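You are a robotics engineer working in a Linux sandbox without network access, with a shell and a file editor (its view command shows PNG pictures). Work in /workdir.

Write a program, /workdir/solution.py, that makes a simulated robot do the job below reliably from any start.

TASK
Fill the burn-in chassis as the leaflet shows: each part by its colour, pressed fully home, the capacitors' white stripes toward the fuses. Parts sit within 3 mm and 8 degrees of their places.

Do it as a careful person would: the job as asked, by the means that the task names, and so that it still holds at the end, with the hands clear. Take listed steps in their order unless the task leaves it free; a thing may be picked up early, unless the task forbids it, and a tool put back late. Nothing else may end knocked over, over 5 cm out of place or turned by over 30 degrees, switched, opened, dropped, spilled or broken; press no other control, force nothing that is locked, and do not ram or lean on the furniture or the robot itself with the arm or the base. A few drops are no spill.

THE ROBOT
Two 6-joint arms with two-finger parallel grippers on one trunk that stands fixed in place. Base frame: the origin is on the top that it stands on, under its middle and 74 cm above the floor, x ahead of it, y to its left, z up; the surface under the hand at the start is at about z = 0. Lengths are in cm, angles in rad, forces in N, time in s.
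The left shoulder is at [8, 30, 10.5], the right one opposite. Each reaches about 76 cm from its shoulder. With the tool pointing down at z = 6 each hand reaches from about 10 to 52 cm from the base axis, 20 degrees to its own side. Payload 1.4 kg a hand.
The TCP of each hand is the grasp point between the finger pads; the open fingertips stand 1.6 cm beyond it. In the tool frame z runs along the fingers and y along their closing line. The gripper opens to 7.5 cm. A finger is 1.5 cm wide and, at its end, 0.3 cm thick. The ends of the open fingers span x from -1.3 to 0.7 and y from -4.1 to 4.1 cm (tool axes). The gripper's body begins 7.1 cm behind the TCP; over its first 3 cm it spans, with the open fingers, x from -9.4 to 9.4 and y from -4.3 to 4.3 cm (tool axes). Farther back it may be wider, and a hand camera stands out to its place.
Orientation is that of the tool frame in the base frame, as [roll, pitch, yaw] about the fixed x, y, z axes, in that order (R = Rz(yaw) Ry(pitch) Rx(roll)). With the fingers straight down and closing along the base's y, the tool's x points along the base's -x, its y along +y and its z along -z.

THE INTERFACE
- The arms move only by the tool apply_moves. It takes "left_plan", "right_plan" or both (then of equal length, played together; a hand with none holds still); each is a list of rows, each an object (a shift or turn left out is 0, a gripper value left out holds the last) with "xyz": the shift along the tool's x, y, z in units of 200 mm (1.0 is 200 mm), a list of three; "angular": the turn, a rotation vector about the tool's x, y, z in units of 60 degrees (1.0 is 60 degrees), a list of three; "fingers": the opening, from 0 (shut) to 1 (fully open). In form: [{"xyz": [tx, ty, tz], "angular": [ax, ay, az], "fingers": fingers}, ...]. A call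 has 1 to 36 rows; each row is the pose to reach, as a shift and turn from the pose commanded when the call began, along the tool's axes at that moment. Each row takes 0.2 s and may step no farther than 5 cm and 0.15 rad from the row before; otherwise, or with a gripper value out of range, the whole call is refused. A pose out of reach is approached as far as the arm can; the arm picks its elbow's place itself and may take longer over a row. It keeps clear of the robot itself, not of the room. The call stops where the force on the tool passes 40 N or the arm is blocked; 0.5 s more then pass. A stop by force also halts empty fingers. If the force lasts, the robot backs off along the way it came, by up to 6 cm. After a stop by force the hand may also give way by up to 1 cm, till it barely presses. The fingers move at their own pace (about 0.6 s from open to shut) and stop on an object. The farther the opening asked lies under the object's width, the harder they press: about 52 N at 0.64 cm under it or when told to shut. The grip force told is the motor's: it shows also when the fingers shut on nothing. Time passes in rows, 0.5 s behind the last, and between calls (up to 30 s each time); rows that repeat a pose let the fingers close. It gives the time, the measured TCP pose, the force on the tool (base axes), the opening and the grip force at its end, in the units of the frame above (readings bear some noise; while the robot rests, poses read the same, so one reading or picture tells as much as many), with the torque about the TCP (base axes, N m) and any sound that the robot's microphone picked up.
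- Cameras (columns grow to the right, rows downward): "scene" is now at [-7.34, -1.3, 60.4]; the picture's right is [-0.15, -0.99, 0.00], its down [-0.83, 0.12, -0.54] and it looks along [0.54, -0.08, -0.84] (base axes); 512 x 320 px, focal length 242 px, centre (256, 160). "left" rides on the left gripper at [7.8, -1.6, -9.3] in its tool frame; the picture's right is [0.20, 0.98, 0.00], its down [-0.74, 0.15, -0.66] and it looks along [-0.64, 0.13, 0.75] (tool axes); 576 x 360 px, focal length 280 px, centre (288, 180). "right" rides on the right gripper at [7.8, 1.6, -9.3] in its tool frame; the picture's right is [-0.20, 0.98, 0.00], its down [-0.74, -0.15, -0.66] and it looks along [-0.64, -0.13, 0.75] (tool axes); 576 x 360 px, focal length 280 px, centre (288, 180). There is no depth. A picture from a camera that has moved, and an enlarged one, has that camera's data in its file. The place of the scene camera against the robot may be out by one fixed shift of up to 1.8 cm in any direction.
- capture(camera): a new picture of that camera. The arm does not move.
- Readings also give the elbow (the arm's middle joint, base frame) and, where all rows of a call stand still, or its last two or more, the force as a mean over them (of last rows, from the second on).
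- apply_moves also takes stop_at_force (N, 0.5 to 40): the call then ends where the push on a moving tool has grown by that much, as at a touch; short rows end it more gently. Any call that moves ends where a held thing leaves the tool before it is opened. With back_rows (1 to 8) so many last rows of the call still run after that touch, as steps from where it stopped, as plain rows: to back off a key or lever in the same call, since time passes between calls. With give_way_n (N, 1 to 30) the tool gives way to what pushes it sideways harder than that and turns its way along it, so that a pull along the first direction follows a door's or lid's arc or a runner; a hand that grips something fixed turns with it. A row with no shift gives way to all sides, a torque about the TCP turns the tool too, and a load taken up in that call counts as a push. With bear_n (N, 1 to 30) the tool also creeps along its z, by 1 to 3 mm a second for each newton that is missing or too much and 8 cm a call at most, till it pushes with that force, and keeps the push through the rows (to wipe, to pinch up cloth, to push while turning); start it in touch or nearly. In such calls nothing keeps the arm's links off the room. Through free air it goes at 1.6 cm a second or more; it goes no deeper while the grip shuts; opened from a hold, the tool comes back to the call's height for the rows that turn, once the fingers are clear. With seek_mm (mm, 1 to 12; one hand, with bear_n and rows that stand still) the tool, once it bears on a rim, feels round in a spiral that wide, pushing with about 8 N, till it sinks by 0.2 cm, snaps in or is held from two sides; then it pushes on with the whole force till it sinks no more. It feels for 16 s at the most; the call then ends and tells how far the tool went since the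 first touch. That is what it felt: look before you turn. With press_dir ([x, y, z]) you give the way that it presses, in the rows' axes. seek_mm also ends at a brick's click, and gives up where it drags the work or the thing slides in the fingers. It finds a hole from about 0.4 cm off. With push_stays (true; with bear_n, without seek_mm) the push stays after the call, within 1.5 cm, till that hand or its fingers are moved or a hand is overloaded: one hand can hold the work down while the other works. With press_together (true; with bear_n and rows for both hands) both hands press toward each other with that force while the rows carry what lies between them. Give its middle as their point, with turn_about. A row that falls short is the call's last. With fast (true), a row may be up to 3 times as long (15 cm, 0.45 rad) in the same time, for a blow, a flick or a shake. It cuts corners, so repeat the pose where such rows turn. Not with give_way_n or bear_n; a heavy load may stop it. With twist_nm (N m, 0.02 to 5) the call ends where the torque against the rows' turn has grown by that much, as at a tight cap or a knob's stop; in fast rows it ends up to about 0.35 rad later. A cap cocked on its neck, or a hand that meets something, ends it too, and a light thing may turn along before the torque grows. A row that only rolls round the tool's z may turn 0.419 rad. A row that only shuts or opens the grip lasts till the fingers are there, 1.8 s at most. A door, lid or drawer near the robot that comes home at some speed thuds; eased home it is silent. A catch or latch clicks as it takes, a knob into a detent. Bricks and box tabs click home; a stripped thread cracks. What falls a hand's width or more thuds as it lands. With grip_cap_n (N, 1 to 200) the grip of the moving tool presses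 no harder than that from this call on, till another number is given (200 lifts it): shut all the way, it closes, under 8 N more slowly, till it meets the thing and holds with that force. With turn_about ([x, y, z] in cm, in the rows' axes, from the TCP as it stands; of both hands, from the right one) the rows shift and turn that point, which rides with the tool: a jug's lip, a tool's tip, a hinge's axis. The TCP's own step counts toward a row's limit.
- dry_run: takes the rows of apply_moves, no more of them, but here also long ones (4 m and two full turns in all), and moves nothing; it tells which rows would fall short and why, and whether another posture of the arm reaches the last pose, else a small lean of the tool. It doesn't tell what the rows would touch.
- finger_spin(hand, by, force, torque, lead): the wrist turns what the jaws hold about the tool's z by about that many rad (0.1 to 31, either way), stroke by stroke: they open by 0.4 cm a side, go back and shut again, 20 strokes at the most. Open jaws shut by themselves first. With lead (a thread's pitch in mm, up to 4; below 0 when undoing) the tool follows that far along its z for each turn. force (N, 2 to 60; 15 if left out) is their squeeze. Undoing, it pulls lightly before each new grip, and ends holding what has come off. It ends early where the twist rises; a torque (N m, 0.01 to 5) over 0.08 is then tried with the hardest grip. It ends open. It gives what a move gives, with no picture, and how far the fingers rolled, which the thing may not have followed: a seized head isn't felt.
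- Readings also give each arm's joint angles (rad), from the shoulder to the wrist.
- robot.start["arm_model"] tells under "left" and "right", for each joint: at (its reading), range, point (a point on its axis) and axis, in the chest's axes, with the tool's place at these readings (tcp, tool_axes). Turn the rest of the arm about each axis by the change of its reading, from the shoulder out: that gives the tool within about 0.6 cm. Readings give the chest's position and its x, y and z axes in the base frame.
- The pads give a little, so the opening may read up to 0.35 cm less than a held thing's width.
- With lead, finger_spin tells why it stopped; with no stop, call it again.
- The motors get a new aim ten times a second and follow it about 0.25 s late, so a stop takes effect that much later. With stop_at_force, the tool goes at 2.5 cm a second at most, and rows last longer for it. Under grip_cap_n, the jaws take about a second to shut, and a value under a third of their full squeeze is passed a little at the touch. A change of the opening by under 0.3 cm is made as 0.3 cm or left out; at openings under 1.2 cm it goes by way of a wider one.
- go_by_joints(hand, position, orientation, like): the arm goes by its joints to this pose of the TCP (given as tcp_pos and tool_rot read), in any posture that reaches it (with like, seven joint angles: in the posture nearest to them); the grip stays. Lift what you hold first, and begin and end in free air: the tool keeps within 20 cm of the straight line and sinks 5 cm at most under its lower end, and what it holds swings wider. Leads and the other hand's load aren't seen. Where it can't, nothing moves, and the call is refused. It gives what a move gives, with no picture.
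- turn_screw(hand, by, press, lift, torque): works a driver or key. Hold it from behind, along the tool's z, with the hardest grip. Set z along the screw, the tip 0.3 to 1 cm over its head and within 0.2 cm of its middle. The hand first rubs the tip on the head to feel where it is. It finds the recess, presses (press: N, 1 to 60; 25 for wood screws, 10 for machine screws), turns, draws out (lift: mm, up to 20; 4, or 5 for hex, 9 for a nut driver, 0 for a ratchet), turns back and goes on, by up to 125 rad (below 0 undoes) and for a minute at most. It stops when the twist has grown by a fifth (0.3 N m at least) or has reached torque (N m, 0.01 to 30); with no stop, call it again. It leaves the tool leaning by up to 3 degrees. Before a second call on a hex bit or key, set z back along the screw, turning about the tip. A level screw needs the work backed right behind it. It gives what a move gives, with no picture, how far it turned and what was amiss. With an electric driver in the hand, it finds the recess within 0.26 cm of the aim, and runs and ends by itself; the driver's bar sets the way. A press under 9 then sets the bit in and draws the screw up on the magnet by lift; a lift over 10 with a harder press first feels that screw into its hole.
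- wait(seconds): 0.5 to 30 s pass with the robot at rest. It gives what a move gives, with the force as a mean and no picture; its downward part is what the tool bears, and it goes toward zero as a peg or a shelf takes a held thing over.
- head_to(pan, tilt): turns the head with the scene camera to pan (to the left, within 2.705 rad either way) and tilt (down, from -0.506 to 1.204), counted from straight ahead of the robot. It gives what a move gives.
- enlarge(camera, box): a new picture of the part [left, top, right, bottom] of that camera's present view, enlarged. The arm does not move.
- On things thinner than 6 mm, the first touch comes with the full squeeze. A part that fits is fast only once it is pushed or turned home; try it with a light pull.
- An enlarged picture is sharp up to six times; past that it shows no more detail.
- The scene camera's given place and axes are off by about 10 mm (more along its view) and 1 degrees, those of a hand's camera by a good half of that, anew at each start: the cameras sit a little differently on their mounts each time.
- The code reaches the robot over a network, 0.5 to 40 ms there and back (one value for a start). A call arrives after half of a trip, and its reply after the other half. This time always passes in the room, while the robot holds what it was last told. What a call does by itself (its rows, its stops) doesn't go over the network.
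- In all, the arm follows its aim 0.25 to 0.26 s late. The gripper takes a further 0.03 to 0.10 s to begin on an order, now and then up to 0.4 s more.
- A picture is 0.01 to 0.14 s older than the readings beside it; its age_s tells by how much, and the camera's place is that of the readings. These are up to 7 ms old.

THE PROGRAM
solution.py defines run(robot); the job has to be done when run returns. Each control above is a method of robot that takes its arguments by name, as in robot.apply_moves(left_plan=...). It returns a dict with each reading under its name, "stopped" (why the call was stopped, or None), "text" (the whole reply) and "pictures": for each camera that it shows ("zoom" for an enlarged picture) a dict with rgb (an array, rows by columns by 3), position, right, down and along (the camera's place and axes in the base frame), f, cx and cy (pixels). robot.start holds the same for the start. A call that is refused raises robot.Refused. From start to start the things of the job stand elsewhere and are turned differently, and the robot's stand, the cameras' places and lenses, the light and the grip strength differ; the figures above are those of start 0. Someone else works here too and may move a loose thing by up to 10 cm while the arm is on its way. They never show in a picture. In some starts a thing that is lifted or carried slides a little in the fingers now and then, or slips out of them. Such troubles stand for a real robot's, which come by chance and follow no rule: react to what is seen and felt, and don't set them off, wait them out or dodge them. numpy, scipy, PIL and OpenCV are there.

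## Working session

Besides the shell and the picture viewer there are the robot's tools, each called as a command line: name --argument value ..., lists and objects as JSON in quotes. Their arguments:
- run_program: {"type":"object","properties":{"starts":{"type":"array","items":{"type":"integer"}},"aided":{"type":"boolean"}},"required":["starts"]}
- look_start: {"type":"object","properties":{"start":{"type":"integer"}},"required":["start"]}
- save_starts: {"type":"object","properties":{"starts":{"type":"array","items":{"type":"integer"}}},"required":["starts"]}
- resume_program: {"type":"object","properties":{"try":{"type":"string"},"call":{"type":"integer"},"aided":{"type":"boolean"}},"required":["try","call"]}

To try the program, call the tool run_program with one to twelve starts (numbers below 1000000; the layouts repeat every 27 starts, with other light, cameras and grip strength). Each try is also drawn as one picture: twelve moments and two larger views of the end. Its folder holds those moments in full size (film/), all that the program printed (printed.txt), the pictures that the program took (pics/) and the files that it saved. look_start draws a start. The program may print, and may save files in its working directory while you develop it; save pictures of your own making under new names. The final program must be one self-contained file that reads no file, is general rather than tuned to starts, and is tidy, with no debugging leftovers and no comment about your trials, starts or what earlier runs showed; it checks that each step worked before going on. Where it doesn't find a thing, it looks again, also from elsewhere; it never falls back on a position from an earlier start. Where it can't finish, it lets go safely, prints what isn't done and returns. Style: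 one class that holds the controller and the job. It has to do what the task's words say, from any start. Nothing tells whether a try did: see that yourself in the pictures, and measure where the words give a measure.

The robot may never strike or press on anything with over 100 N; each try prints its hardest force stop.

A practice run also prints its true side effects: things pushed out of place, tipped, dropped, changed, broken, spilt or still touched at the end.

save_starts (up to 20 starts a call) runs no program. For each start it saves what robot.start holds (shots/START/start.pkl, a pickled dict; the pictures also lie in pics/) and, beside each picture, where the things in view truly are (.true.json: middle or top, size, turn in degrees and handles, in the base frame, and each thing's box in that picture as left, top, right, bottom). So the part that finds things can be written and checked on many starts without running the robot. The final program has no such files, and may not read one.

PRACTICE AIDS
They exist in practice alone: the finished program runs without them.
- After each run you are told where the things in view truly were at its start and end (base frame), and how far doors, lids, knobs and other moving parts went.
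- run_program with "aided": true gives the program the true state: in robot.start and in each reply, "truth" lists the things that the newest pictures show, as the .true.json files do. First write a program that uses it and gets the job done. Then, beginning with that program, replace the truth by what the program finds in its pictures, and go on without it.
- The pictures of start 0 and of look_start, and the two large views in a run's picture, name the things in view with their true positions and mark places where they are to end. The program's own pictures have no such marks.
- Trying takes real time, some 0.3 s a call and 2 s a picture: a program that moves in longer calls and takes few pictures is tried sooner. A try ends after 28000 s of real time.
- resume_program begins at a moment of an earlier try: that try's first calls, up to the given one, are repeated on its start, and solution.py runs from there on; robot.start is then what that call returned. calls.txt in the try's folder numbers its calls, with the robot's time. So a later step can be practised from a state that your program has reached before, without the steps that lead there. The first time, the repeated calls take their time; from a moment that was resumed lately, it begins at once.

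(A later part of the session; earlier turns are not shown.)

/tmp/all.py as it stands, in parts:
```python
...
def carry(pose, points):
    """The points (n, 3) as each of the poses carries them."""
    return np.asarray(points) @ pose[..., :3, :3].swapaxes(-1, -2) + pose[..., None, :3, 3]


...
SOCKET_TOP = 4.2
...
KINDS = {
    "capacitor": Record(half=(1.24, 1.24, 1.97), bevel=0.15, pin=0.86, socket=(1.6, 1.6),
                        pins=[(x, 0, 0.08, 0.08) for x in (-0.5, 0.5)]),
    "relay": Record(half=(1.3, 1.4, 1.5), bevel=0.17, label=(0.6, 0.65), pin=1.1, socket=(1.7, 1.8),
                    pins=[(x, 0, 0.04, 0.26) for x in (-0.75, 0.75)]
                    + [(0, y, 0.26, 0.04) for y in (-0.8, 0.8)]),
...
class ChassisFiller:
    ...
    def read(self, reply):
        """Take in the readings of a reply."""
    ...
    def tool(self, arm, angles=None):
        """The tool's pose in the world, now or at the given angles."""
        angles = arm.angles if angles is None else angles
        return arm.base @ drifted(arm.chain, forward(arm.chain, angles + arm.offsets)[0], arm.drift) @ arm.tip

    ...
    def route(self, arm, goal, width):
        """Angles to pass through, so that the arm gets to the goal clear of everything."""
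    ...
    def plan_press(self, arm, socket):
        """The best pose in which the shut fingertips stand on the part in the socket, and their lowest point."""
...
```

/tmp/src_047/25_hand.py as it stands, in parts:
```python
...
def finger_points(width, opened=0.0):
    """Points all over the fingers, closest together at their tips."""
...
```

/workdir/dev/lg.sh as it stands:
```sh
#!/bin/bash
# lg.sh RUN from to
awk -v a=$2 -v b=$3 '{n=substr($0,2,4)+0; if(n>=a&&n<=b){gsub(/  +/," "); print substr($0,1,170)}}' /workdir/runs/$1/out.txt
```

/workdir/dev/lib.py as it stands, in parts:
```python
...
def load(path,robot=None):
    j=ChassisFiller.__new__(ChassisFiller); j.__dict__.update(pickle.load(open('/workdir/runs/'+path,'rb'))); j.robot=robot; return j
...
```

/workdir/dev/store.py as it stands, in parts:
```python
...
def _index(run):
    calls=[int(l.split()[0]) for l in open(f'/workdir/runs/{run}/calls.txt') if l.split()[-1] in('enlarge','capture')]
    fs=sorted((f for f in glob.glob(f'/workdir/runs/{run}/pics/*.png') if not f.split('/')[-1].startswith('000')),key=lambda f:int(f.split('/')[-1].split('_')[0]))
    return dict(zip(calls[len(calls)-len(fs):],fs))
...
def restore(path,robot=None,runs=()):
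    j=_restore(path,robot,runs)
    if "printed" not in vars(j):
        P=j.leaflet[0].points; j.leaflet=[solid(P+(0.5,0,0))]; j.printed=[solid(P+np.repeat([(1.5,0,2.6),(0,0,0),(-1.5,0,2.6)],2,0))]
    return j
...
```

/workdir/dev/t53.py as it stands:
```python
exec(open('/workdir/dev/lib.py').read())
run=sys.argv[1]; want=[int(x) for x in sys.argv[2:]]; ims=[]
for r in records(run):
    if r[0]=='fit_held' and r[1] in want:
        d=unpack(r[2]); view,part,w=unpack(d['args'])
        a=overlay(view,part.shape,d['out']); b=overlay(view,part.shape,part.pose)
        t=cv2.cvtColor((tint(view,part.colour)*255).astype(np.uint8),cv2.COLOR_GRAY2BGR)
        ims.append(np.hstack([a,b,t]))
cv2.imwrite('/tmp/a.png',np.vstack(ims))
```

View /tmp/a.png

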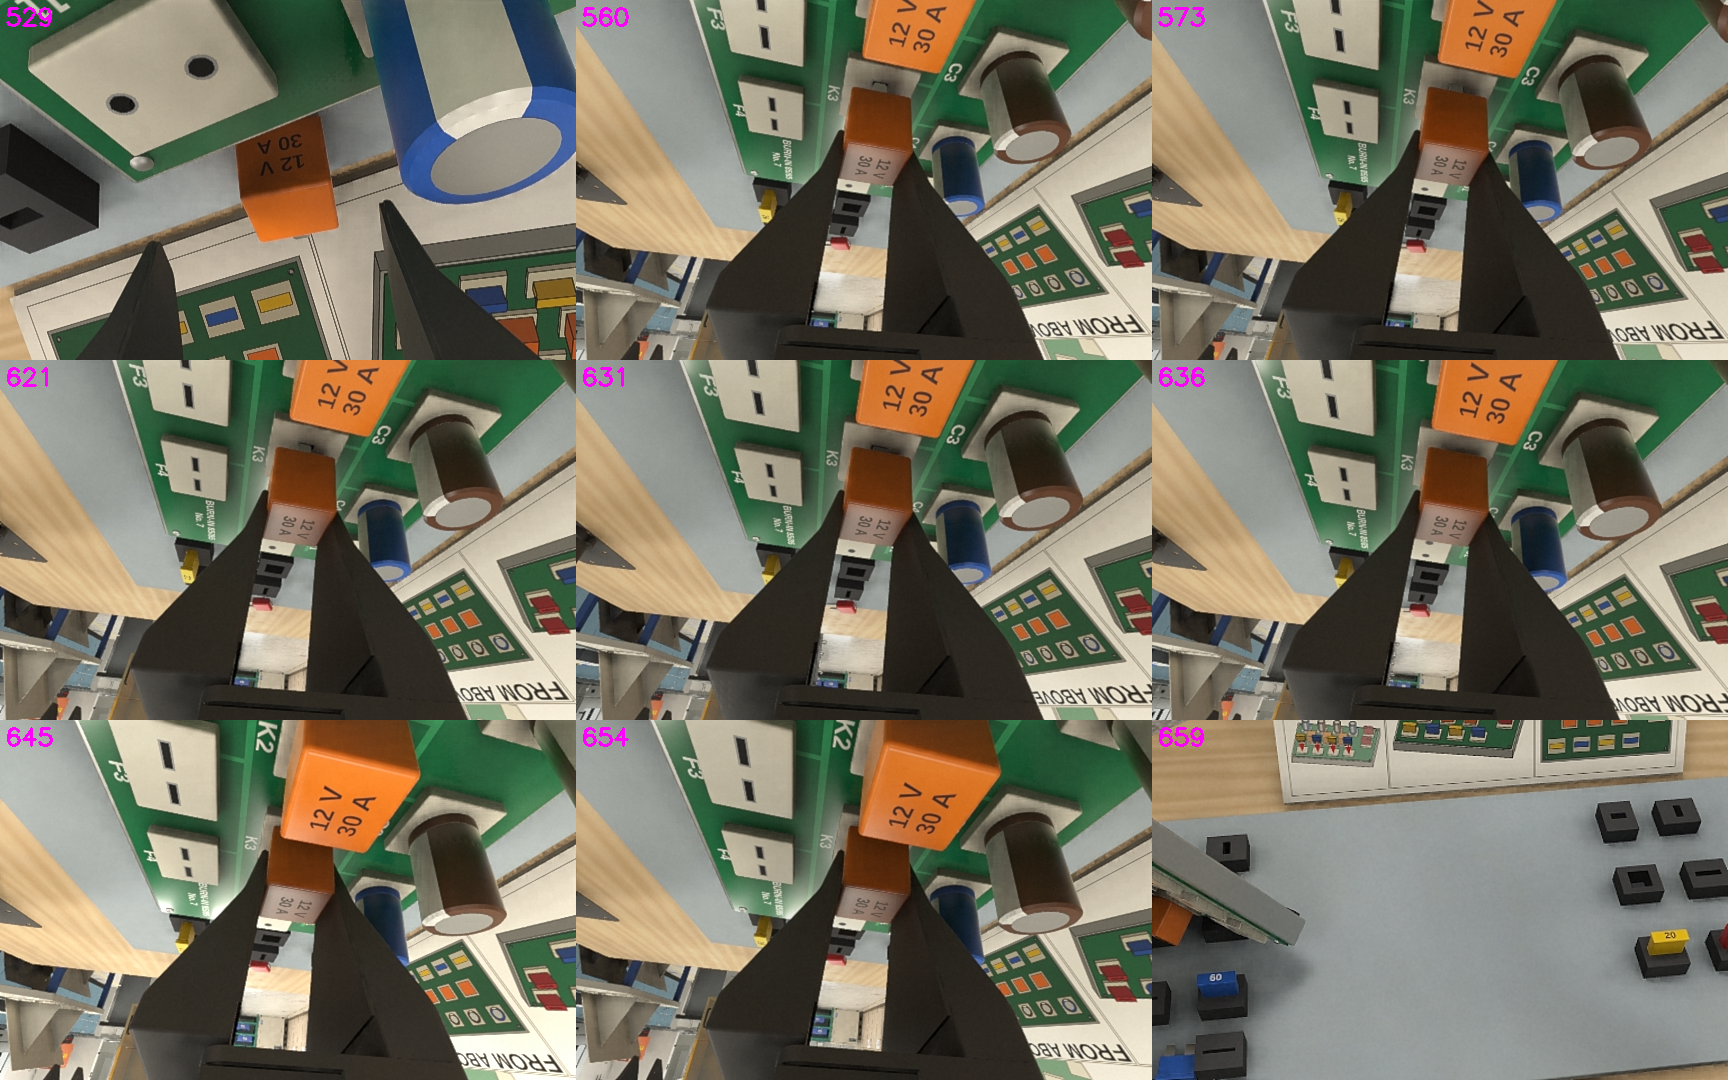

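```bash
cd /workdir; sed -n 634,646p runs/047_start139/calls.txt; cat > /tmp/t.py <<'E'
exec(open('/workdir/dev/lib.py').read())
j=restore('047_start139/s643.pkl'); a=j.arms[0]
print('width',a.width,'opening',a.opening,'q',a.q,'aim',a.aim,'angles',a.angles,'sense',a.sense,'F',a.force)
T=j.tool(a); print(T); print('lowest',carry(T,finger_points(a.width))[:,2].min(),'top',SOCKET_TOP+2*KINDS['relay'].half[2],KINDS['relay'])
print(a.chain.low,a.chain.high,a.offsets)
p=j.plan_press(a,'K3'); print(p.raised,p.cost); print(j.tool(a,p.raised))
print(j.route(a,p.raised,a.width))
I=_index('047_start139')
for n in (627,631,636,645,654):
    d=json.load(open(I[n][:-4]+'.json')); print(n,d['position'],d['along'])
E
python3 /tmp/t.py; grep -n "FINGER = " -A8 src/25_hand.py; grep -n "^TIP\|^APEX" src/*.py
```

```text
634 849.2 s apply_moves
635 850.3 s apply_moves
636 850.4 s capture
637 852.4 s apply_moves
638 854.3 s apply_moves
639 856.3 s apply_moves
640 857.4 s apply_moves
641 858.1 s apply_moves
642 859.0 s apply_moves
643 860.0 s apply_moves
644 862.0 s apply_moves
645 862.0 s capture
646 864.1 s apply_moves
width 3.32 opening 3.3 q [-0.85  0.62 -0.9   0.12  0.21  0.68] aim [-0.85  0.63 -0.88  0.13  0.22  0.68] angles [-0.86  0.62 -0.9   0.12  0.21  0.68] sense [ 1.  1. -1.  1.  1.  1.] F [ 1.8 -1.3  2.6]
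[[-0.01  1.   -0.06 -0.46]
 [ 0.96 -0.01 -0.27 -2.45]
 [-0.27 -0.06 -0.96  6.95]
 [ 0.    0.    0.    1.  ]]
lowest 5.117938717728662 top 7.2 namespace(half=(1.3, 1.4, 1.5), bevel=0.17, label=(0.6, 0.65), pin=1.1, socket=(1.7, 1.8), pins=[(-0.75, 0, 0.04, 0.26), (0.75, 0, 0.04, 0.26), (0, -0.8, 0.26, 0.04), (0, 0.8, 0.26, 0.04)])
[-3.01 -1.98 -0.89 -2.92 -1.54 -2.05] [2.59 1.62 1.73 0.15 1.54 2.07] [ 0.    0.    0.   -0.03  0.02  0.03]
[-0.83  0.31 -0.44 -0.22  0.27  0.6 ] 0.5644866500538328
[[-0.06  1.    0.03 -0.12]
 [ 0.9   0.06 -0.43 -2.63]
 [-0.43  0.   -0.9  10.42]
 [ 0.    0.    0.    1.  ]]
[[-0.86  0.62 -0.87  0.12  0.21  0.68]
 [-0.83  0.31 -0.44 -0.22  0.27  0.6 ]
 [-0.83  0.31 -0.44 -0.22  0.27  0.6 ]]
627 [36.22, 2.07, 15.89] [0.1173, -0.8433, -0.5244]
631 [36.25, 2.02, 15.11] [0.1133, -0.8342, -0.5396]
636 [36.22, 1.88, 14.85] [0.1174, -0.8295, -0.5461]
645 [35.66, 2.77, 13.15] [0.1659, -0.8545, -0.4923]
654 [35.41, 2.96, 13.3] [0.1739, -0.8627, -0.4748]
7:FINGER = np.array([(TIP, -0.55, 0.65, 0.3), (-0.7, -2.6, 0.7, 0.7), (-4.9, -7.3, 0.7, 2.3), (-6.5, -10.0, 0.7, 2.3)])
8-APEX = np.array([0.7, 0, TIP])  # the corner of the shut fingertips that the hand's camera sees
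9-PALM = Record(centre=(-4.4, 0, -8.0), half=(5.2, 4.4, 2.1))
10-MOTOR = Record(centre=(-4.4, 0, -15.5), half=(3.2, 3.2, 5.5))
11-# The points at which a gripper stands out farthest.
12-OUTPOSTS = np.r_[grid((-9.6, 0.8), (-4.4, 4.4), (-5.5, -10)), grid([10], (-3.6, 3.6), (-7.4, -11.8)),
13-                 grid((-7.6, -1.2), (-3.2, 3.2), [-21]), grid([0], (-3, 3), [TIP])]
14-
15-
src/25_hand.py:5:TIP = 1.6  # how far the fingertips stand beyond the TCP
src/25_hand.py:8:APEX = np.array([0.7, 0, TIP])  # the corner of the shut fingertips that the hand's camera sees
```

```bash
cd /workdir; grep -n "self.glide\|self.release" src/*.py | cut -c1-170; grep -n "def inverse" -A42 src/10_geom.py; grep -n "def leeway" -A8 src/10_geom.py; cat > /tmp/t.py <<'E'
exec(open('/workdir/dev/lib.py').read())
for r in sorted(glob.glob('/workdir/runs/047_*')):
    r=r.split('/')[-1]; w=[]
    for f in sorted(glob.glob(f'/workdir/runs/{r}/s*.pkl'))[:14]:
        try: j=restore(r+'/'+f.split('/')[-1])
        except Exception as e: continue
        w+=[round(a.width,2) for a in j.arms if a.opening==0 and a.held is None]
    print(r,sorted(set(w)))
E
timeout 500 python3 /tmp/t.py
```

```text
src/70_job.py:27:        self.glide(arm, tool, 0.6)
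src/70_job.py:60:        self.glide(arm, shift(2.5 * EZ) @ start, 0.5)
src/70_job.py:86:        self.glide(arm, before)
src/70_job.py:98:            self.glide(arm, plan.tool, 0.5)
src/70_job.py:99:            self.release(arm, -4 * plan.tool[:3, 2])
src/70_job.py:112:        self.glide(arm, plan.tool, 0.5)
src/70_job.py:117:        self.glide(arm, shift(plan.way) @ plan.tool, 0.4)
src/70_job.py:118:        self.glide(arm, shift(5 * EZ - unit(plan.way)) @ self.tool(arm))
src/70_job.py:145:        self.glide(taker, before)
src/70_job.py:149:        self.release(giver, -self.tool(giver)[:3, 2] * BACK_OFF)
src/70_job.py:158:        self.glide(arm, shift(way) @ self.tool(arm), 0.7)
src/70_job.py:165:        self.glide(arm, tool, 0.5)
src/70_job.py:166:        self.release(arm, 4 * EZ)
src/70_job.py:266:        self.release(arm, (SOCKET_TOP + 2 * kind.half[2] + kind.pin + 0.4 - lowest) * EZ)
src/70_job.py:290:        self.glide(arm, over, 0.5)
src/70_job.py:292:        self.glide(arm, shift(-0.2 * EZ) @ goal, 0.25)
src/70_job.py:294:        self.glide(arm, shift(1.5 * EZ) @ goal, 0.5)
src/70_job.py:388:                    self.glide(arm, self.tool(arm) @ shift(-3.5 * EZ), 0.5)
164:def inverse(chain, pose):
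165-    """The joint angles for tool poses, and how much farther the arm could reach."""
166-    points, axes = chain.points, chain.axes
167-    side, out = axes[1], np.cross(axes[1], axes[0])
168-    motion = pose @ invert(chain.tool)
169-    wrist = motion[..., :3, :3] @ chain.wrist + motion[..., :3, 3] - points[0]
170-    radius = np.maximum(np.hypot(wrist @ out, wrist @ side), 1.0)
171-    offset = (chain.wrist - points[0]) @ side
172-    swing = np.arctan2(wrist @ side, wrist @ out) - np.arcsin(offset / radius)
173-    basis = np.array([axes[4], axes[1], axes[5]])
174-    rest = basis @ about(axes[0], -swing) @ motion[..., :3, :3] @ basis.T
175-    pitch = np.arctan2(rest[..., 0, 2], rest[..., 2, 2])
176-    yaw = -np.arcsin(np.clip(rest[..., 1, 2], -1, 1))
177-    roll = np.arctan2(rest[..., 1, 0], rest[..., 1, 1])
178-    shoulder, elbow, bend, end = (np.r_[points[1:4], [chain.wrist]] - points[0]) @ (out + 1j * axes[0])
179-    goal = radius + 1j * (wrist @ axes[0]) - (end - bend) * np.exp(-1j * pitch) - shoulder
180-    upper, fore = elbow - shoulder, bend - elbow
181-    cosine = (abs(goal) ** 2 - abs(upper) ** 2 - abs(fore) ** 2) / (2 * abs(upper * fore))
182-    fold = np.arccos(np.clip(cosine, -1, 1)) + np.angle(fore / upper)
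183-    lift = -np.angle(goal / (upper + fore * np.exp(-1j * fold)))
184-    flex = (pitch - lift - fold + np.pi) % (2 * np.pi) - np.pi
185-    return np.stack([swing, lift, fold, flex, yaw, roll], -1), abs(upper) + abs(fore) - abs(goal)
186-
187-
188-def drifted(chain, poses, way):
189-    """The tool poses shifted by the way, or by as much of it as turns no joint farther than it can drift."""
190-    start, shares = inverse(chain, poses)[0], np.ones(poses.shape[:-2] + (1,))
191-    for _ in range(4):
192-        turned = abs(inverse(chain, shift(shares * way) @ poses)[0] - start).max(-1, keepdims=True)
193-        shares = np.minimum(shares * (DRIFT / (turned + 1e-9)) ** 0.9, 1)
194-        if shares.min(initial=1) == 1:
195-            break
196-    return shift(shares * way) @ poses
197-
198-
199-def jacobian(chain, q, point):
200-    """How a point that rides with the tool shifts, and how the tool turns, with each joint."""
201-    _, points, axes = forward(chain, q)
202-    return np.r_[np.cross(axes, point - points).T, axes.T]
047_start134 [0.0]
047_start138 [0.0]
047_start139 [0.0]
047_start140 [0.0]
047_start141 [0.0]
047_start142 [0.0]
047_start144 [0.0]
047_start145 [0.0]
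047_start146 [0.0]
047_start148 [0.0]
047_start149 [0.0]
047_start151 []
```

```bash
cd /workdir; dev/lg.sh 047_start144 70 260 | grep -v "pins\|F \[\|\] err\|align\|press (" | cut -c1-170 | head -50; echo; dev/lg.sh 047_start144 535 556 | grep -v "pins\|F \[\|\] err\|align\|press (" | cut -c1-170
```

```text
[ 73 105.9] prepared [('blu', 'fus', '0.93'), ('yel', 'fus', '1.56'), ('ora', 'rel', '1.26'), ('yel', 'fus', '1.40'), ('blu', 'cap', '0.96'), ('ora', 'rel', '1.30'), ('or
[ 73 105.9] PUSH right blue [ 11.93 -22.44 2.02] [ 2.55 -0.52 0. ] cost 5.36 open 0.0
[ 75 126.0] located blue capacitor [ 11.85 -22.53 2.16] [ 0.39 -0.92 0.02] m 0.77 err [ 0.02 -0.13 0.16]
[ 88 141.7] survey 13
[ 88 141.7] PICK C1 right blue [ 10.99 -21.36 3.99] cost 2.73 lean -75 roll-120 at [0.86 0. 0.57] tilt 12 open 4.1
[ 90 148.8] ** Setback: a part is no longer where it was
[ 98 153.8] survey 13
[ 98 153.8] PICK C1 right blue [ 10.97 -21.35 4.01] cost 3.41 lean -75 roll-120 at [0.86 0. 0.57] tilt 13 open 4.1
[ 100 160.5] ** Setback: a part is no longer where it was
[ 108 165.7] survey 13
[ 108 165.7] PICK C1 right blue [ 11.12 -21.45 3.86] cost 4.26 lean -90 roll-135 at [0.89 0. 1.3 ] tilt 11 open 4.1
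[ 110 172.5] ** Setback: a part is no longer where it was
[ 118 177.9] survey 13
[ 118 177.9] PICK C2 right brown [ 5.2 -21.26 2.21] cost 3.04 lean -90 roll -30 at [0.89 0. 0.8 ] tilt 2 open 3.1
[ 120 184.8] located brown capacitor [ 5.15 -21.3 2.23] [-0.03 -1. 0.01] m 0.63 err [ 0.04 -0.03 0.14]
[ 127 193.9] closed right w 2.36 lean -90 roll -15 at [0.85 0. 0.48] miss [0.02 0.14 0.32]
[ 129 195.7] held lean -90 roll -77 at [ 0.93 -0. 0.49] score 0.52 share 1.00 shown 0.75 moved 1.31
[ 129 195.7] PASS right cost 2.45
[ 129 195.7] meeting [ 0.23 -0.56 0.97 -0.56 -0.94 1.76] lean 36 roll -60 at [1.16 0. 2.04] room 0.70
[ 131 199.8] held lean -90 roll -76 at [ 0.93 -0. 0.49] score 0.66 share 0.97 shown 0.79 moved 0.01
[ 133 203.8] offered [-0.06 -0.03 -0.05 1.06 0.83 0.62]
[ 139 211.5] closed left w 2.38 lean 36 roll -60 at [1.1 0. 2.02] miss [ 0.02 -0.02 0.03]
[ 143 215.3] held lean 37 roll -60 at [ 1.16 -0.04 2.02] score 0.61 share 0.92 shown 0.76 moved 0.11
[ 144 219.4] SEAT C2 left lean 37 roll -60 at [ 1.16 -0.04 2.02]
[ 147 223.7] held lean 37 roll -61 at [ 1.14 -0.03 2.06] score 0.54 share 0.92 shown 0.71 moved 0.07
[ 172 252.1] PRESS C2
[ 174 253.8] proud 0.11 lean 0.6 left tilt 34 err [ 0.1 0. -0.06]
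[ 183 265.4] proud 0.11 lean 0.8 left tilt 35 err [ 0.1 0. -0.06]
[ 183 265.4] DONE C2 err [ 0.1 0. -0.06]
[ 183 265.4] PICK C3 right brown [11.97 26.68 3.08] cost 4.31 lean 75 roll 45 at [0.86 0. 1.03] tilt 43 open 3.1
[ 186 278.6] ** Setback: a part is no longer where it was
[ 195 287.8] survey 12
[ 195 287.8] PICK C3 right brown [12.7 26.6 2.18] cost 8.98 TIGHT lean 105 roll 45 at [0.86 0. 1.07] tilt 39 open 3.1
[ 197 305.4] located brown capacitor [13.02 25.88 2.19] [-0.39 -0.92 -0.03] m 0.58 err [ 0.46 -0.21 0.18]
[ 204 314.4] closed right w 2.41 lean 121 roll 60 at [1.11 0. 0.71] miss [-0.3 -0.14 -0.07]
[ 206 316.4] held lean 122 roll 54 at [0.88 0.03 0.76] score 0.36 share 1.00 shown 0.56 moved 0.33
[ 206 316.4] PASS right cost 6.25
[ 206 316.4] ** Setback: the hands cannot meet
[ 210 324.1] held lean 122 roll 54 at [0.91 0.01 0.73] score 0.45 share 0.97 shown 0.72 moved 0.06
[ 210 324.1] PASS right cost 6.07
[ 210 324.1] meeting [ 1.93 -0.92 1.25 -0.53 0.94 -1.89] lean 180 roll-120 at [-0. 0. 2.42] room 0.20
[ 212 331.4] held lean 122 roll 54 at [0.9 0.01 0.74] score 0.63 share 0.95 shown 0.83 moved 0.01
[ 214 335.2] offered [-0.1 -0.12 -0.04 -0.02 0.22 -0.03]
[ 219 341.6] closed left w 2.35 lean 179 roll-120 at [-0.34 0. 2.52] miss [ 0.33 -0.06 -0.08]
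[ 223 345.4] held lean 179 roll-120 at [-0.36 -0.02 2.88] score 0.59 share 0.97 shown 0.75 moved 0.36
[ 223 345.4] ** Setback: there is no clear way
[ 225 349.8] ** Setback: there is no clear way
[ 229 355.1] held lean 179 roll-120 at [-0.4 -0. 2.94] score 0.70 share 1.00 shown 0.78 moved 0.11
[ 229 355.1] PASS left cost 3.78
[ 231 366.4] meeting [-0.72 -0.38 1.19 -2.59 0.92 -0.9 ] lean -18 roll 120 at [-0.61 0. 2.32] room 1.00

[ 537 803.1] located orange relay [12.52 32.81 2.14] [ 0.65 0.76 -0.01] m 1.28 err [0.08 0.12 0.03]
[ 545 813.0] closed left w 2.71 lean -75 roll -0 at [0.55 0. 0.56] miss [-0.01 0.23 0.2 ]
[ 547 815.0] held lean -76 roll -0 at [ 0.62 -0.02 0.53] score 1.02 share 0.99 shown 0.91 moved 0.12
[ 547 815.0] PASS left cost 1.27
[ 547 815.0] meeting [-0.85 0.24 -0.17 -0.12 0.52 -1.44] lean 0 roll 90 at [0. 0. 1.95] room 0.50
[ 549 820.3] held lean -77 roll 0 at [0.61 0. 0.56] score 1.02 share 1.00 shown 0.92 moved 0.07
[ 549 820.3] ** Setback: there is no clear way
[ 553 823.8] held lean -77 roll 0 at [ 0.61 -0. 0.55] score 1.02 share 1.00 shown 0.92 moved 0.01
[ 553 823.8] PASS left cost 1.27
[ 553 823.8] meeting [-0.77 0.25 -0.17 -0.12 0.55 -1.36] lean 0 roll 90 at [0. 0. 1.95] room 0.50
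[ 555 826.4] held lean -77 roll 0 at [ 0.62 -0.01 0.53] score 1.03 share 0.99 shown 0.92 moved 0.03
```

```bash
cd /workdir; dev/lg.sh 047_start151 1000 1242 | grep -v "pins\|F \[\|\] err\|align\|press (" | cut -c1-200 | head -70; echo; dev/lg.sh 047_start142 1118 1165 | grep -v "pins\|F \[\|\] err\|align\|press (" | cut -c1-200
```

```text
[1003 1379.0] held lean 33 roll -0 at [ 0.91 -0.01 1.24] score 1.00 share 0.50 shown 0.90 moved 0.07
[1007 1381.2] held lean 32 roll -0 at [ 0.9 -0.01 1.26] score 0.96 share 0.49 shown 0.89 moved 0.05
[1011 1383.4] held lean 41 roll -0 at [0.93 0.01 1.17] score 1.00 share 0.71 shown 0.88 moved 0.29
[1015 1385.7] held lean 32 roll -0 at [ 0.87 -0.02 1.31] score 1.00 share 0.55 shown 0.90 moved 0.34
[1019 1387.9] held lean 31 roll 0 at [0.92 0. 1.23] score 0.98 share 0.47 shown 0.89 moved 0.11
[1026 1395.0] held lean 31 roll 0 at [ 0.92 -0. 1.25] score 0.83 share 0.44 shown 0.90 moved 0.02
[1026 1395.0] ** Setback: the part is not seen in the fingers
[1030 1402.6] held lean 32 roll -0 at [ 0.86 -0.02 1.34] score 1.04 share 0.82 shown 0.97 moved 0.14
[1030 1402.6] SEAT F4 right lean 32 roll -0 at [ 0.86 -0.02 1.34]
[1033 1408.8] held lean 7 roll 0 at [ 0.93 -0. 1.58] score 1.04 share 0.49 shown 0.97 moved 0.69
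[1033 1408.8] ** Setback: the part cannot be seated with this grip
[1037 1417.3] held lean 29 roll 0 at [ 0.87 -0.02 1.34] score 0.98 share 0.78 shown 0.97 moved 0.63
[1037 1417.3] SEAT F4 right lean 29 roll 0 at [ 0.87 -0.02 1.34]
[1040 1423.7] held lean 32 roll 0 at [ 0.92 -0. 1.23] score 1.06 share 0.50 shown 0.91 moved 0.18
[1044 1426.1] held lean 32 roll 0 at [ 0.92 -0. 1.23] score 1.00 share 0.47 shown 0.90 moved 0.00
[1048 1428.3] held lean-146 roll 0 at [0.92 0.01 1.19] score 1.28 share 0.82 shown 0.90 moved 2.46
[1048 1428.3] ** Setback: the socket is out of reach with this grip
[1052 1436.0] held lean-148 roll 0 at [ 0.77 -0.05 1.42] score 0.86 share 0.79 shown 0.96 moved 0.32
[1052 1436.0] PUT right
[1057 1446.8] ** Setback: no grip was found that seats the part
[1064 1451.1] survey 0
[1070 1451.1] survey 0
[1070 1451.1] look_closer [ 8. 22. 1.]
[1072 1455.0] look_closer [ 8. -22. 1.]
[1075 1461.1] look_closer [ 8. 36. 1.]
[1078 1467.0] look_closer [ 8. -36. 1.]
[1082 1472.8] PICK F4 right blue [-10.46 -32.9 1.39] cost 4.80 lean 75 roll 180 at [0.49 0. 1.43] tilt 14 open 4.6
[1084 1478.8] located blue fuse [-10.28 -32.74 1.57] [ 1. 0.04 -0.04] m 1.30 err [ 0.1 -0.12 0.25]
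[1092 1489.5] closed right w 2.99 lean 45 roll -0 at [-0.34 0. 1.51] miss [-0.01 -0.01 -0.13]
[1094 1491.4] held lean 47 roll 0 at [-0.51 -0.01 1.61] score -0.41 share 0.86 shown 0.31 moved 0.24
[1094 1491.4] SEAT F4 right lean 47 roll 0 at [-0.51 -0.01 1.61]
[1096 1498.6] !! apply_moves None ["right hand out of reach, approached as far as the arm can: row 3 (row 3: the arm would meet the robot's body; short by 0.3 cm and 0.07
[1098 1500.0] ** Setback: the arm fell short
[1102 1505.7] held lean 48 roll -0 at [-0.48 -0.02 1.56] score 1.10 share 0.91 shown 1.00 moved 0.08
[1102 1505.7] SEAT F4 right lean 48 roll -0 at [-0.48 -0.02 1.56]
[1103 1512.3] !! apply_moves None ["right hand out of reach, approached as far as the arm can: row 27 (row 27: the arm would meet the robot's body; short by 1.6 cm and 0.
[1105 1513.7] ** Setback: the arm fell short
[1109 1520.4] held lean 47 roll -0 at [-0.5 -0.02 1.6 ] score 1.02 share 0.98 shown 1.00 moved 0.06
[1109 1520.4] SEAT F4 right lean 47 roll -0 at [-0.5 -0.02 1.6 ]
[1110 1525.2] !! apply_moves None ["right hand out of reach, approached as far as the arm can: row 18 (row 18: the arm would meet the robot's body; short by 1.1 cm and 0.
[1112 1526.6] ** Setback: the arm fell short
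[1116 1533.7] held lean 47 roll -0 at [-0.51 -0.02 1.6 ] score 1.08 share 0.94 shown 1.00 moved 0.02
[1116 1533.7] SEAT F4 right lean 47 roll -0 at [-0.51 -0.02 1.6 ]
[1117 1540.5] !! apply_moves None ["right hand out of reach, approached as far as the arm can: row 28 (row 28: the arm would meet the robot's body; short by 1.5 cm and 0.
[1119 1541.9] ** Setback: the arm fell short
[1122 1548.5] PUT right
[1135 1562.7] survey 1
[1135 1562.7] PICK F4 right blue [ 9.06 -32.35 1.52] cost 4.67 lean 90 roll 180 at [0.5 0. 1.1] tilt 4 open 4.6
[1137 1569.3] located blue fuse [ 9.09 -32.62 1.52] [ 0.87 0.49 -0.08] m 1.34 err [-0. -0.13 0.17]
[1145 1579.1] closed right w 3.01 lean 90 roll 0 at [0.48 0. 1.29] miss [ 0.02 -0.19 -0.19]
[1147 1581.1] held lean 88 roll -1 at [ 0.46 -0.01 1.4 ] score 1.12 share 0.72 shown 0.92 moved 0.17
[1147 1581.1] PASS right cost 4.01
[1147 1581.1] meeting [ 1.42 -0.37 0.57 -0.3 -0.68 2.69] lean 180 roll 90 at [-0. 0. 1.57] room 0.59
[1149 1586.2] held lean 89 roll -1 at [ 0.48 -0. 1.37] score 1.07 share 0.73 shown 0.94 moved 0.05
[1151 1591.8] offered [-0.04 -0.08 0.16 -0.12 2.01 1.21]
[1157 1599.5] closed left w 0.83 lean-180 roll 90 at [-0. 0. 1.45] miss [-0.02 0.08 0.13]
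[1161 1603.5] held lean-178 roll 90 at [-0.04 -0. 1.48] score 0.44 share 0.88 shown 0.83 moved 0.10
[1162 1607.7] PASS left cost 2.92
[1162 1607.7] meeting [-0.6 -0.39 1.14 -2.41 0.86 -0.71] lean 36 roll 180 at [0.66 0. 1.36] room 0.58
[1164 1613.2] held lean 179 roll 90 at [-0.05 0. 1.52] score 0.30 share 0.86 shown 0.68 moved 0.13
[1166 1617.7] offered [-0.2 0.13 -0.06 0.05 -0.1 -0.03]
[1172 1625.2] closed right w 2.99 lean 36 roll-180 at [0.78 0. 1.33] miss [-0.12 -0.03 0.03]
[1176 1629.2] held lean 34 roll-180 at [ 0.78 -0.01 1.39] score 0.90 share 0.62 shown 0.93 moved 0.12
[1177 1634.2] SEAT F4 right lean 34 roll-180 at [ 0.78 -0.01 1.39]
[1180 1638.4] held lean 35 roll 0 at [ 0.81 -0. 1.33] score 1.01 share 0.45 shown 0.90 moved 0.10
[1180 1638.4] ** Setback: the part is not seen in the fingers
[1184 1646.2] held lean 34 roll 0 at [ 0.76 -0.02 1.43] score 1.03 share 0.81 shown 0.96 moved 0.05
[1184 1646.2] SEAT F4 right lean 34 roll 0 at [ 0.76 -0.02 1.43]
[1187 1652.5] held lean 34 roll 0 at [ 0.76 -0.02 1.43] score 1.02 share 0.45 shown 0.90 moved 0.00
[1191 1654.9] held lean 34 roll 0 at [ 0.76 -0.02 1.43] score 0.98 share 0.46 shown 0.90 moved 0.00

[1118 1431.1] proud 0.22 lean 0.7 right tilt 13 err [ 0.01 -0.04 -0.06]
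[1125 1439.9] proud 0.06 lean 0.7 right tilt 13 err [ 0.01 -0.04 0.04]
[1125 1439.9] DONE F3 err [ 0.01 -0.04 0.04]
[1125 1439.9] PICK F4 left blue [-15.35 22.99 1.62] cost 2.32 lean 45 roll 0 at [0. 0. 1.1] tilt 40 open 4.6
[1129 1454.6] !! apply_moves None ["left hand out of reach, approached as far as the arm can: row 4 (row 4: the arm would meet the robot's body; short by 0.9 cm and 0.122
[1131 1456.1] ** Setback: the arm fell short
[1140 1465.3] survey 1
[1140 1465.3] PICK F4 left blue [-15.35 22.99 1.62] cost 3.14 lean 45 roll 0 at [0.36 0. 1.46] tilt 40 open 4.6
[1142 1474.4] !! apply_moves None ["left hand out of reach, approached as far as the arm can: row 4 (row 4: the arm would meet the robot's body; short by 1.2 cm and 0.14 
[1144 1475.9] ** Setback: the arm fell short
[1152 1484.1] survey 1
[1152 1484.1] PUSH left blue [-15.35 22.99 1.62] [-7.14 -2.6 0. ] cost 1.12 open 1.6
[1154 1494.2] located blue fuse [-15.22 23.05 1.45] [ 0.97 -0.23 -0.05] m 1.29 err [0.04 0.01 0.13]
```

```bash
cd /workdir; python3 dev/t53.py 047_start151 1003 1026 1033 1048; sed -n 14,108p src/25_hand.py; grep -h "would meet" runs/04[5-7]_*/out.txt | cut -c1-20,90-260
```

```text
def camera_blocks(side):
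    return [Record(centre=(8.0, 1.4 * side, -9.6), half=(2.0, 2.2, 2.2)),
            Record(centre=(3.0, 0.7 * side, -10.6), half=(3.5, 2.2, 1.2))]


def finger_bodies(width, opened=0.0):
    """The fingers at this opening, with the room that they take in opening further."""
    sections = [np.array([(x, y, z) for x in (low, high) for y in (width / 2, width / 2 + thick + opened)])
                for z, low, high, thick in FINGER]
    return [solid(np.r_[a, b] * (1, sign, 1)) for a, b in zip(sections, sections[1:]) for sign in (-1, 1)]


def hand_bodies(width, sides, opened=0.0):
    """The gripper as convex bodies, with a camera on each of the given sides."""
    blocks = [PALM, MOTOR] + [piece for side in sides for piece in camera_blocks(side)]
    return finger_bodies(width, opened) + [solid(corners(b.centre, b.half)) for b in blocks]


def finger_points(width, opened=0.0):
    """Points all over the fingers, closest together at their tips."""
    points = []
    for z in TIP - np.array([0, 0.4, 0.8, 1.2, 1.7, 2.3, 3.0, 3.8, 4.7, 5.6, 6.5]):
        low, high, thick = (np.interp(-z, -FINGER[:, 0], FINGER[:, i]) for i in (1, 2, 3))
        across = np.linspace(low, high, 3 if z > 0.5 else 5)
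        points.append(grid(across, (width / 2, width / 2 + thick + opened), [z]))
    points = np.concatenate(points)
    return np.r_[points, points * (1, -1, 1)]


def bulk_points(sides):
    """Points on the rest of the gripper."""
    blocks = [PALM, MOTOR] + [piece for side in sides for piece in camera_blocks(side)]
    points = []
    for piece in blocks:
        cells = grid(*[np.linspace(-1, 1, 2 + int(h / 1.6)) for h in piece.half])
        points.append(piece.centre + cells[abs(cells).max(1) == 1] * piece.half)
    return np.concatenate(points)


# ---------------------------------------------------------------- the robot, in its base frame

LAG = np.array([6, 6, 16, 13, 12, 12]) / 1000  # how far friction keeps each joint behind its aim
PLAY = np.array([3.7, 1.4, 0.6, 1.8, 2.0, 4.0]) / 1000  # how far each link trails its motor
SCATTER = np.array([1.3, 2.8, 4.5, 2.5, 2.0, 4.0]) / 1000  # how far a small move of a joint may miss
STIFFNESS = np.array([80, 80, 80, 40, 10, 10]) * 100.0  # N cm a radian
# How far the stand, and each arm's joints, base and tool, may be from where they are told to be.
ERROR_SIZES = np.r_[1.5, 1.5, 0.2, 0.003, 0.003, 0.02,
                    np.tile(np.repeat([0.015, 0.045, 0.3, 0.01, 0.15, 0.01], 3), 2)]
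SHOULDER = np.eye(6)[1]
LIMB = 4.5  # radius of the arm's links
OPEN = 7.5
TRUNK = solid(block(-2, 0, (6, 5), 0, 65))
AISLE = solid(block(30, 66, (40, 19), -10, 80))  # kept free beside the table's left edge
MEETING_ZONE = ((16, -8, 9), (30, 8, 18))  # where a part is passed from hand to hand
PARKING = {"left": rigid(about(EY, -0.35) @ DOWN, (30, 32, 20)),
           "right": rigid(about(EZ, -1.3) @ about(EY, -0.2) @ DOWN, (13, -54, 18))}


def friction_lag(chain, q):
    """How far each joint stays behind its aim; the shoulder's friction grows with its load."""
    _, points, axes = forward(chain, q)
    elbow, wrist = (points[2:4] - points[1]) @ np.cross(axes[1], axes[0])
    return LAG + SHOULDER * 0.137e-3 * abs(1.2 * elbow + 2.5 * wrist + 6)


def leeway(chain, q):
    """How far the joints are from their limits, and the wrist from lying crosswise."""
    return (np.minimum(q - chain.low, chain.high - q) - (0, 0, 0, 0, 0.25, 0)).min(-1)


def own_room(chain, q):
    """How far the gripper stays from the foot and the upper arm of its own arm, and the wrist from over the foot."""
    pose, points, axes = forward(chain, q)
    hand = carry(pose, OUTPOSTS)
    foot, shoulder, elbow = (points[..., None, i, :] for i in range(3))
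    wrist = carry(pose @ invert(chain.tool), [chain.wrist])
    room = [np.sum((wrist - foot)[..., 0, :] * np.cross(axes[..., 1, :], EZ), -1)]
    for start, end in ((foot - 6 * EZ, foot + 4 * EZ), (shoulder, elbow)):
        along = np.sum((hand - start) * (end - start), -1) / length(end - start) ** 2
        room.append(length(hand - start - along.clip(0, 1)[..., None] * (end - start)).min(-1))
    return np.min(room, 0) - 6.5


def limb_points(chain, q):
    """Points along the middle of the upper arm, the forearm and the wrist, five on each."""
    points = forward(chain, q)[1][..., 1:5, :]
    along = np.linspace(0, 1, 5)[:, None]
    return points[..., :-1, None, :] * (1 - along) + points[..., 1:, None, :] * along


def limb_body(line):
    ball = unit(np.r_[np.eye(3), -np.eye(3), corners((0, 0, 0), (1, 1, 1))]) * LIMB * 1.1
    return solid(np.r_[line[0] + ball, line[-1] + ball])
[1129 1454.6]   !! am can: row 4 (row 4: the arm would meet the robot's body; short by 0.9 cm and 0.122 rad)"]
[1142 1474.4]   !! am can: row 4 (row 4: the arm would meet the robot's body; short by 1.2 cm and 0.14 rad)"]
[1096 1498.6]   !! arm can: row 3 (row 3: the arm would meet the robot's body; short by 0.3 cm and 0.07 rad)"]
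[1103 1512.3]   !! arm can: row 27 (row 27: the arm would meet the robot's body; short by 1.6 cm and 0.035 rad)"]
[1110 1525.2]   !! arm can: row 18 (row 18: the arm would meet the robot's body; short by 1.1 cm and 0.07 rad)"]
[1117 1540.5]   !! arm can: row 28 (row 28: the arm would meet the robot's body; short by 1.5 cm and 0.07 rad)"]
[1205 1665.3]   !! arm can: row 5 (row 5: the arm would meet the robot's body; short by 0.5 cm and 0.017 rad)"]
[1210 1668.4]   !! arm can: row 4 (row 4: the arm would meet the robot's body; short by 0.9 cm and 0.035 rad)"]
```

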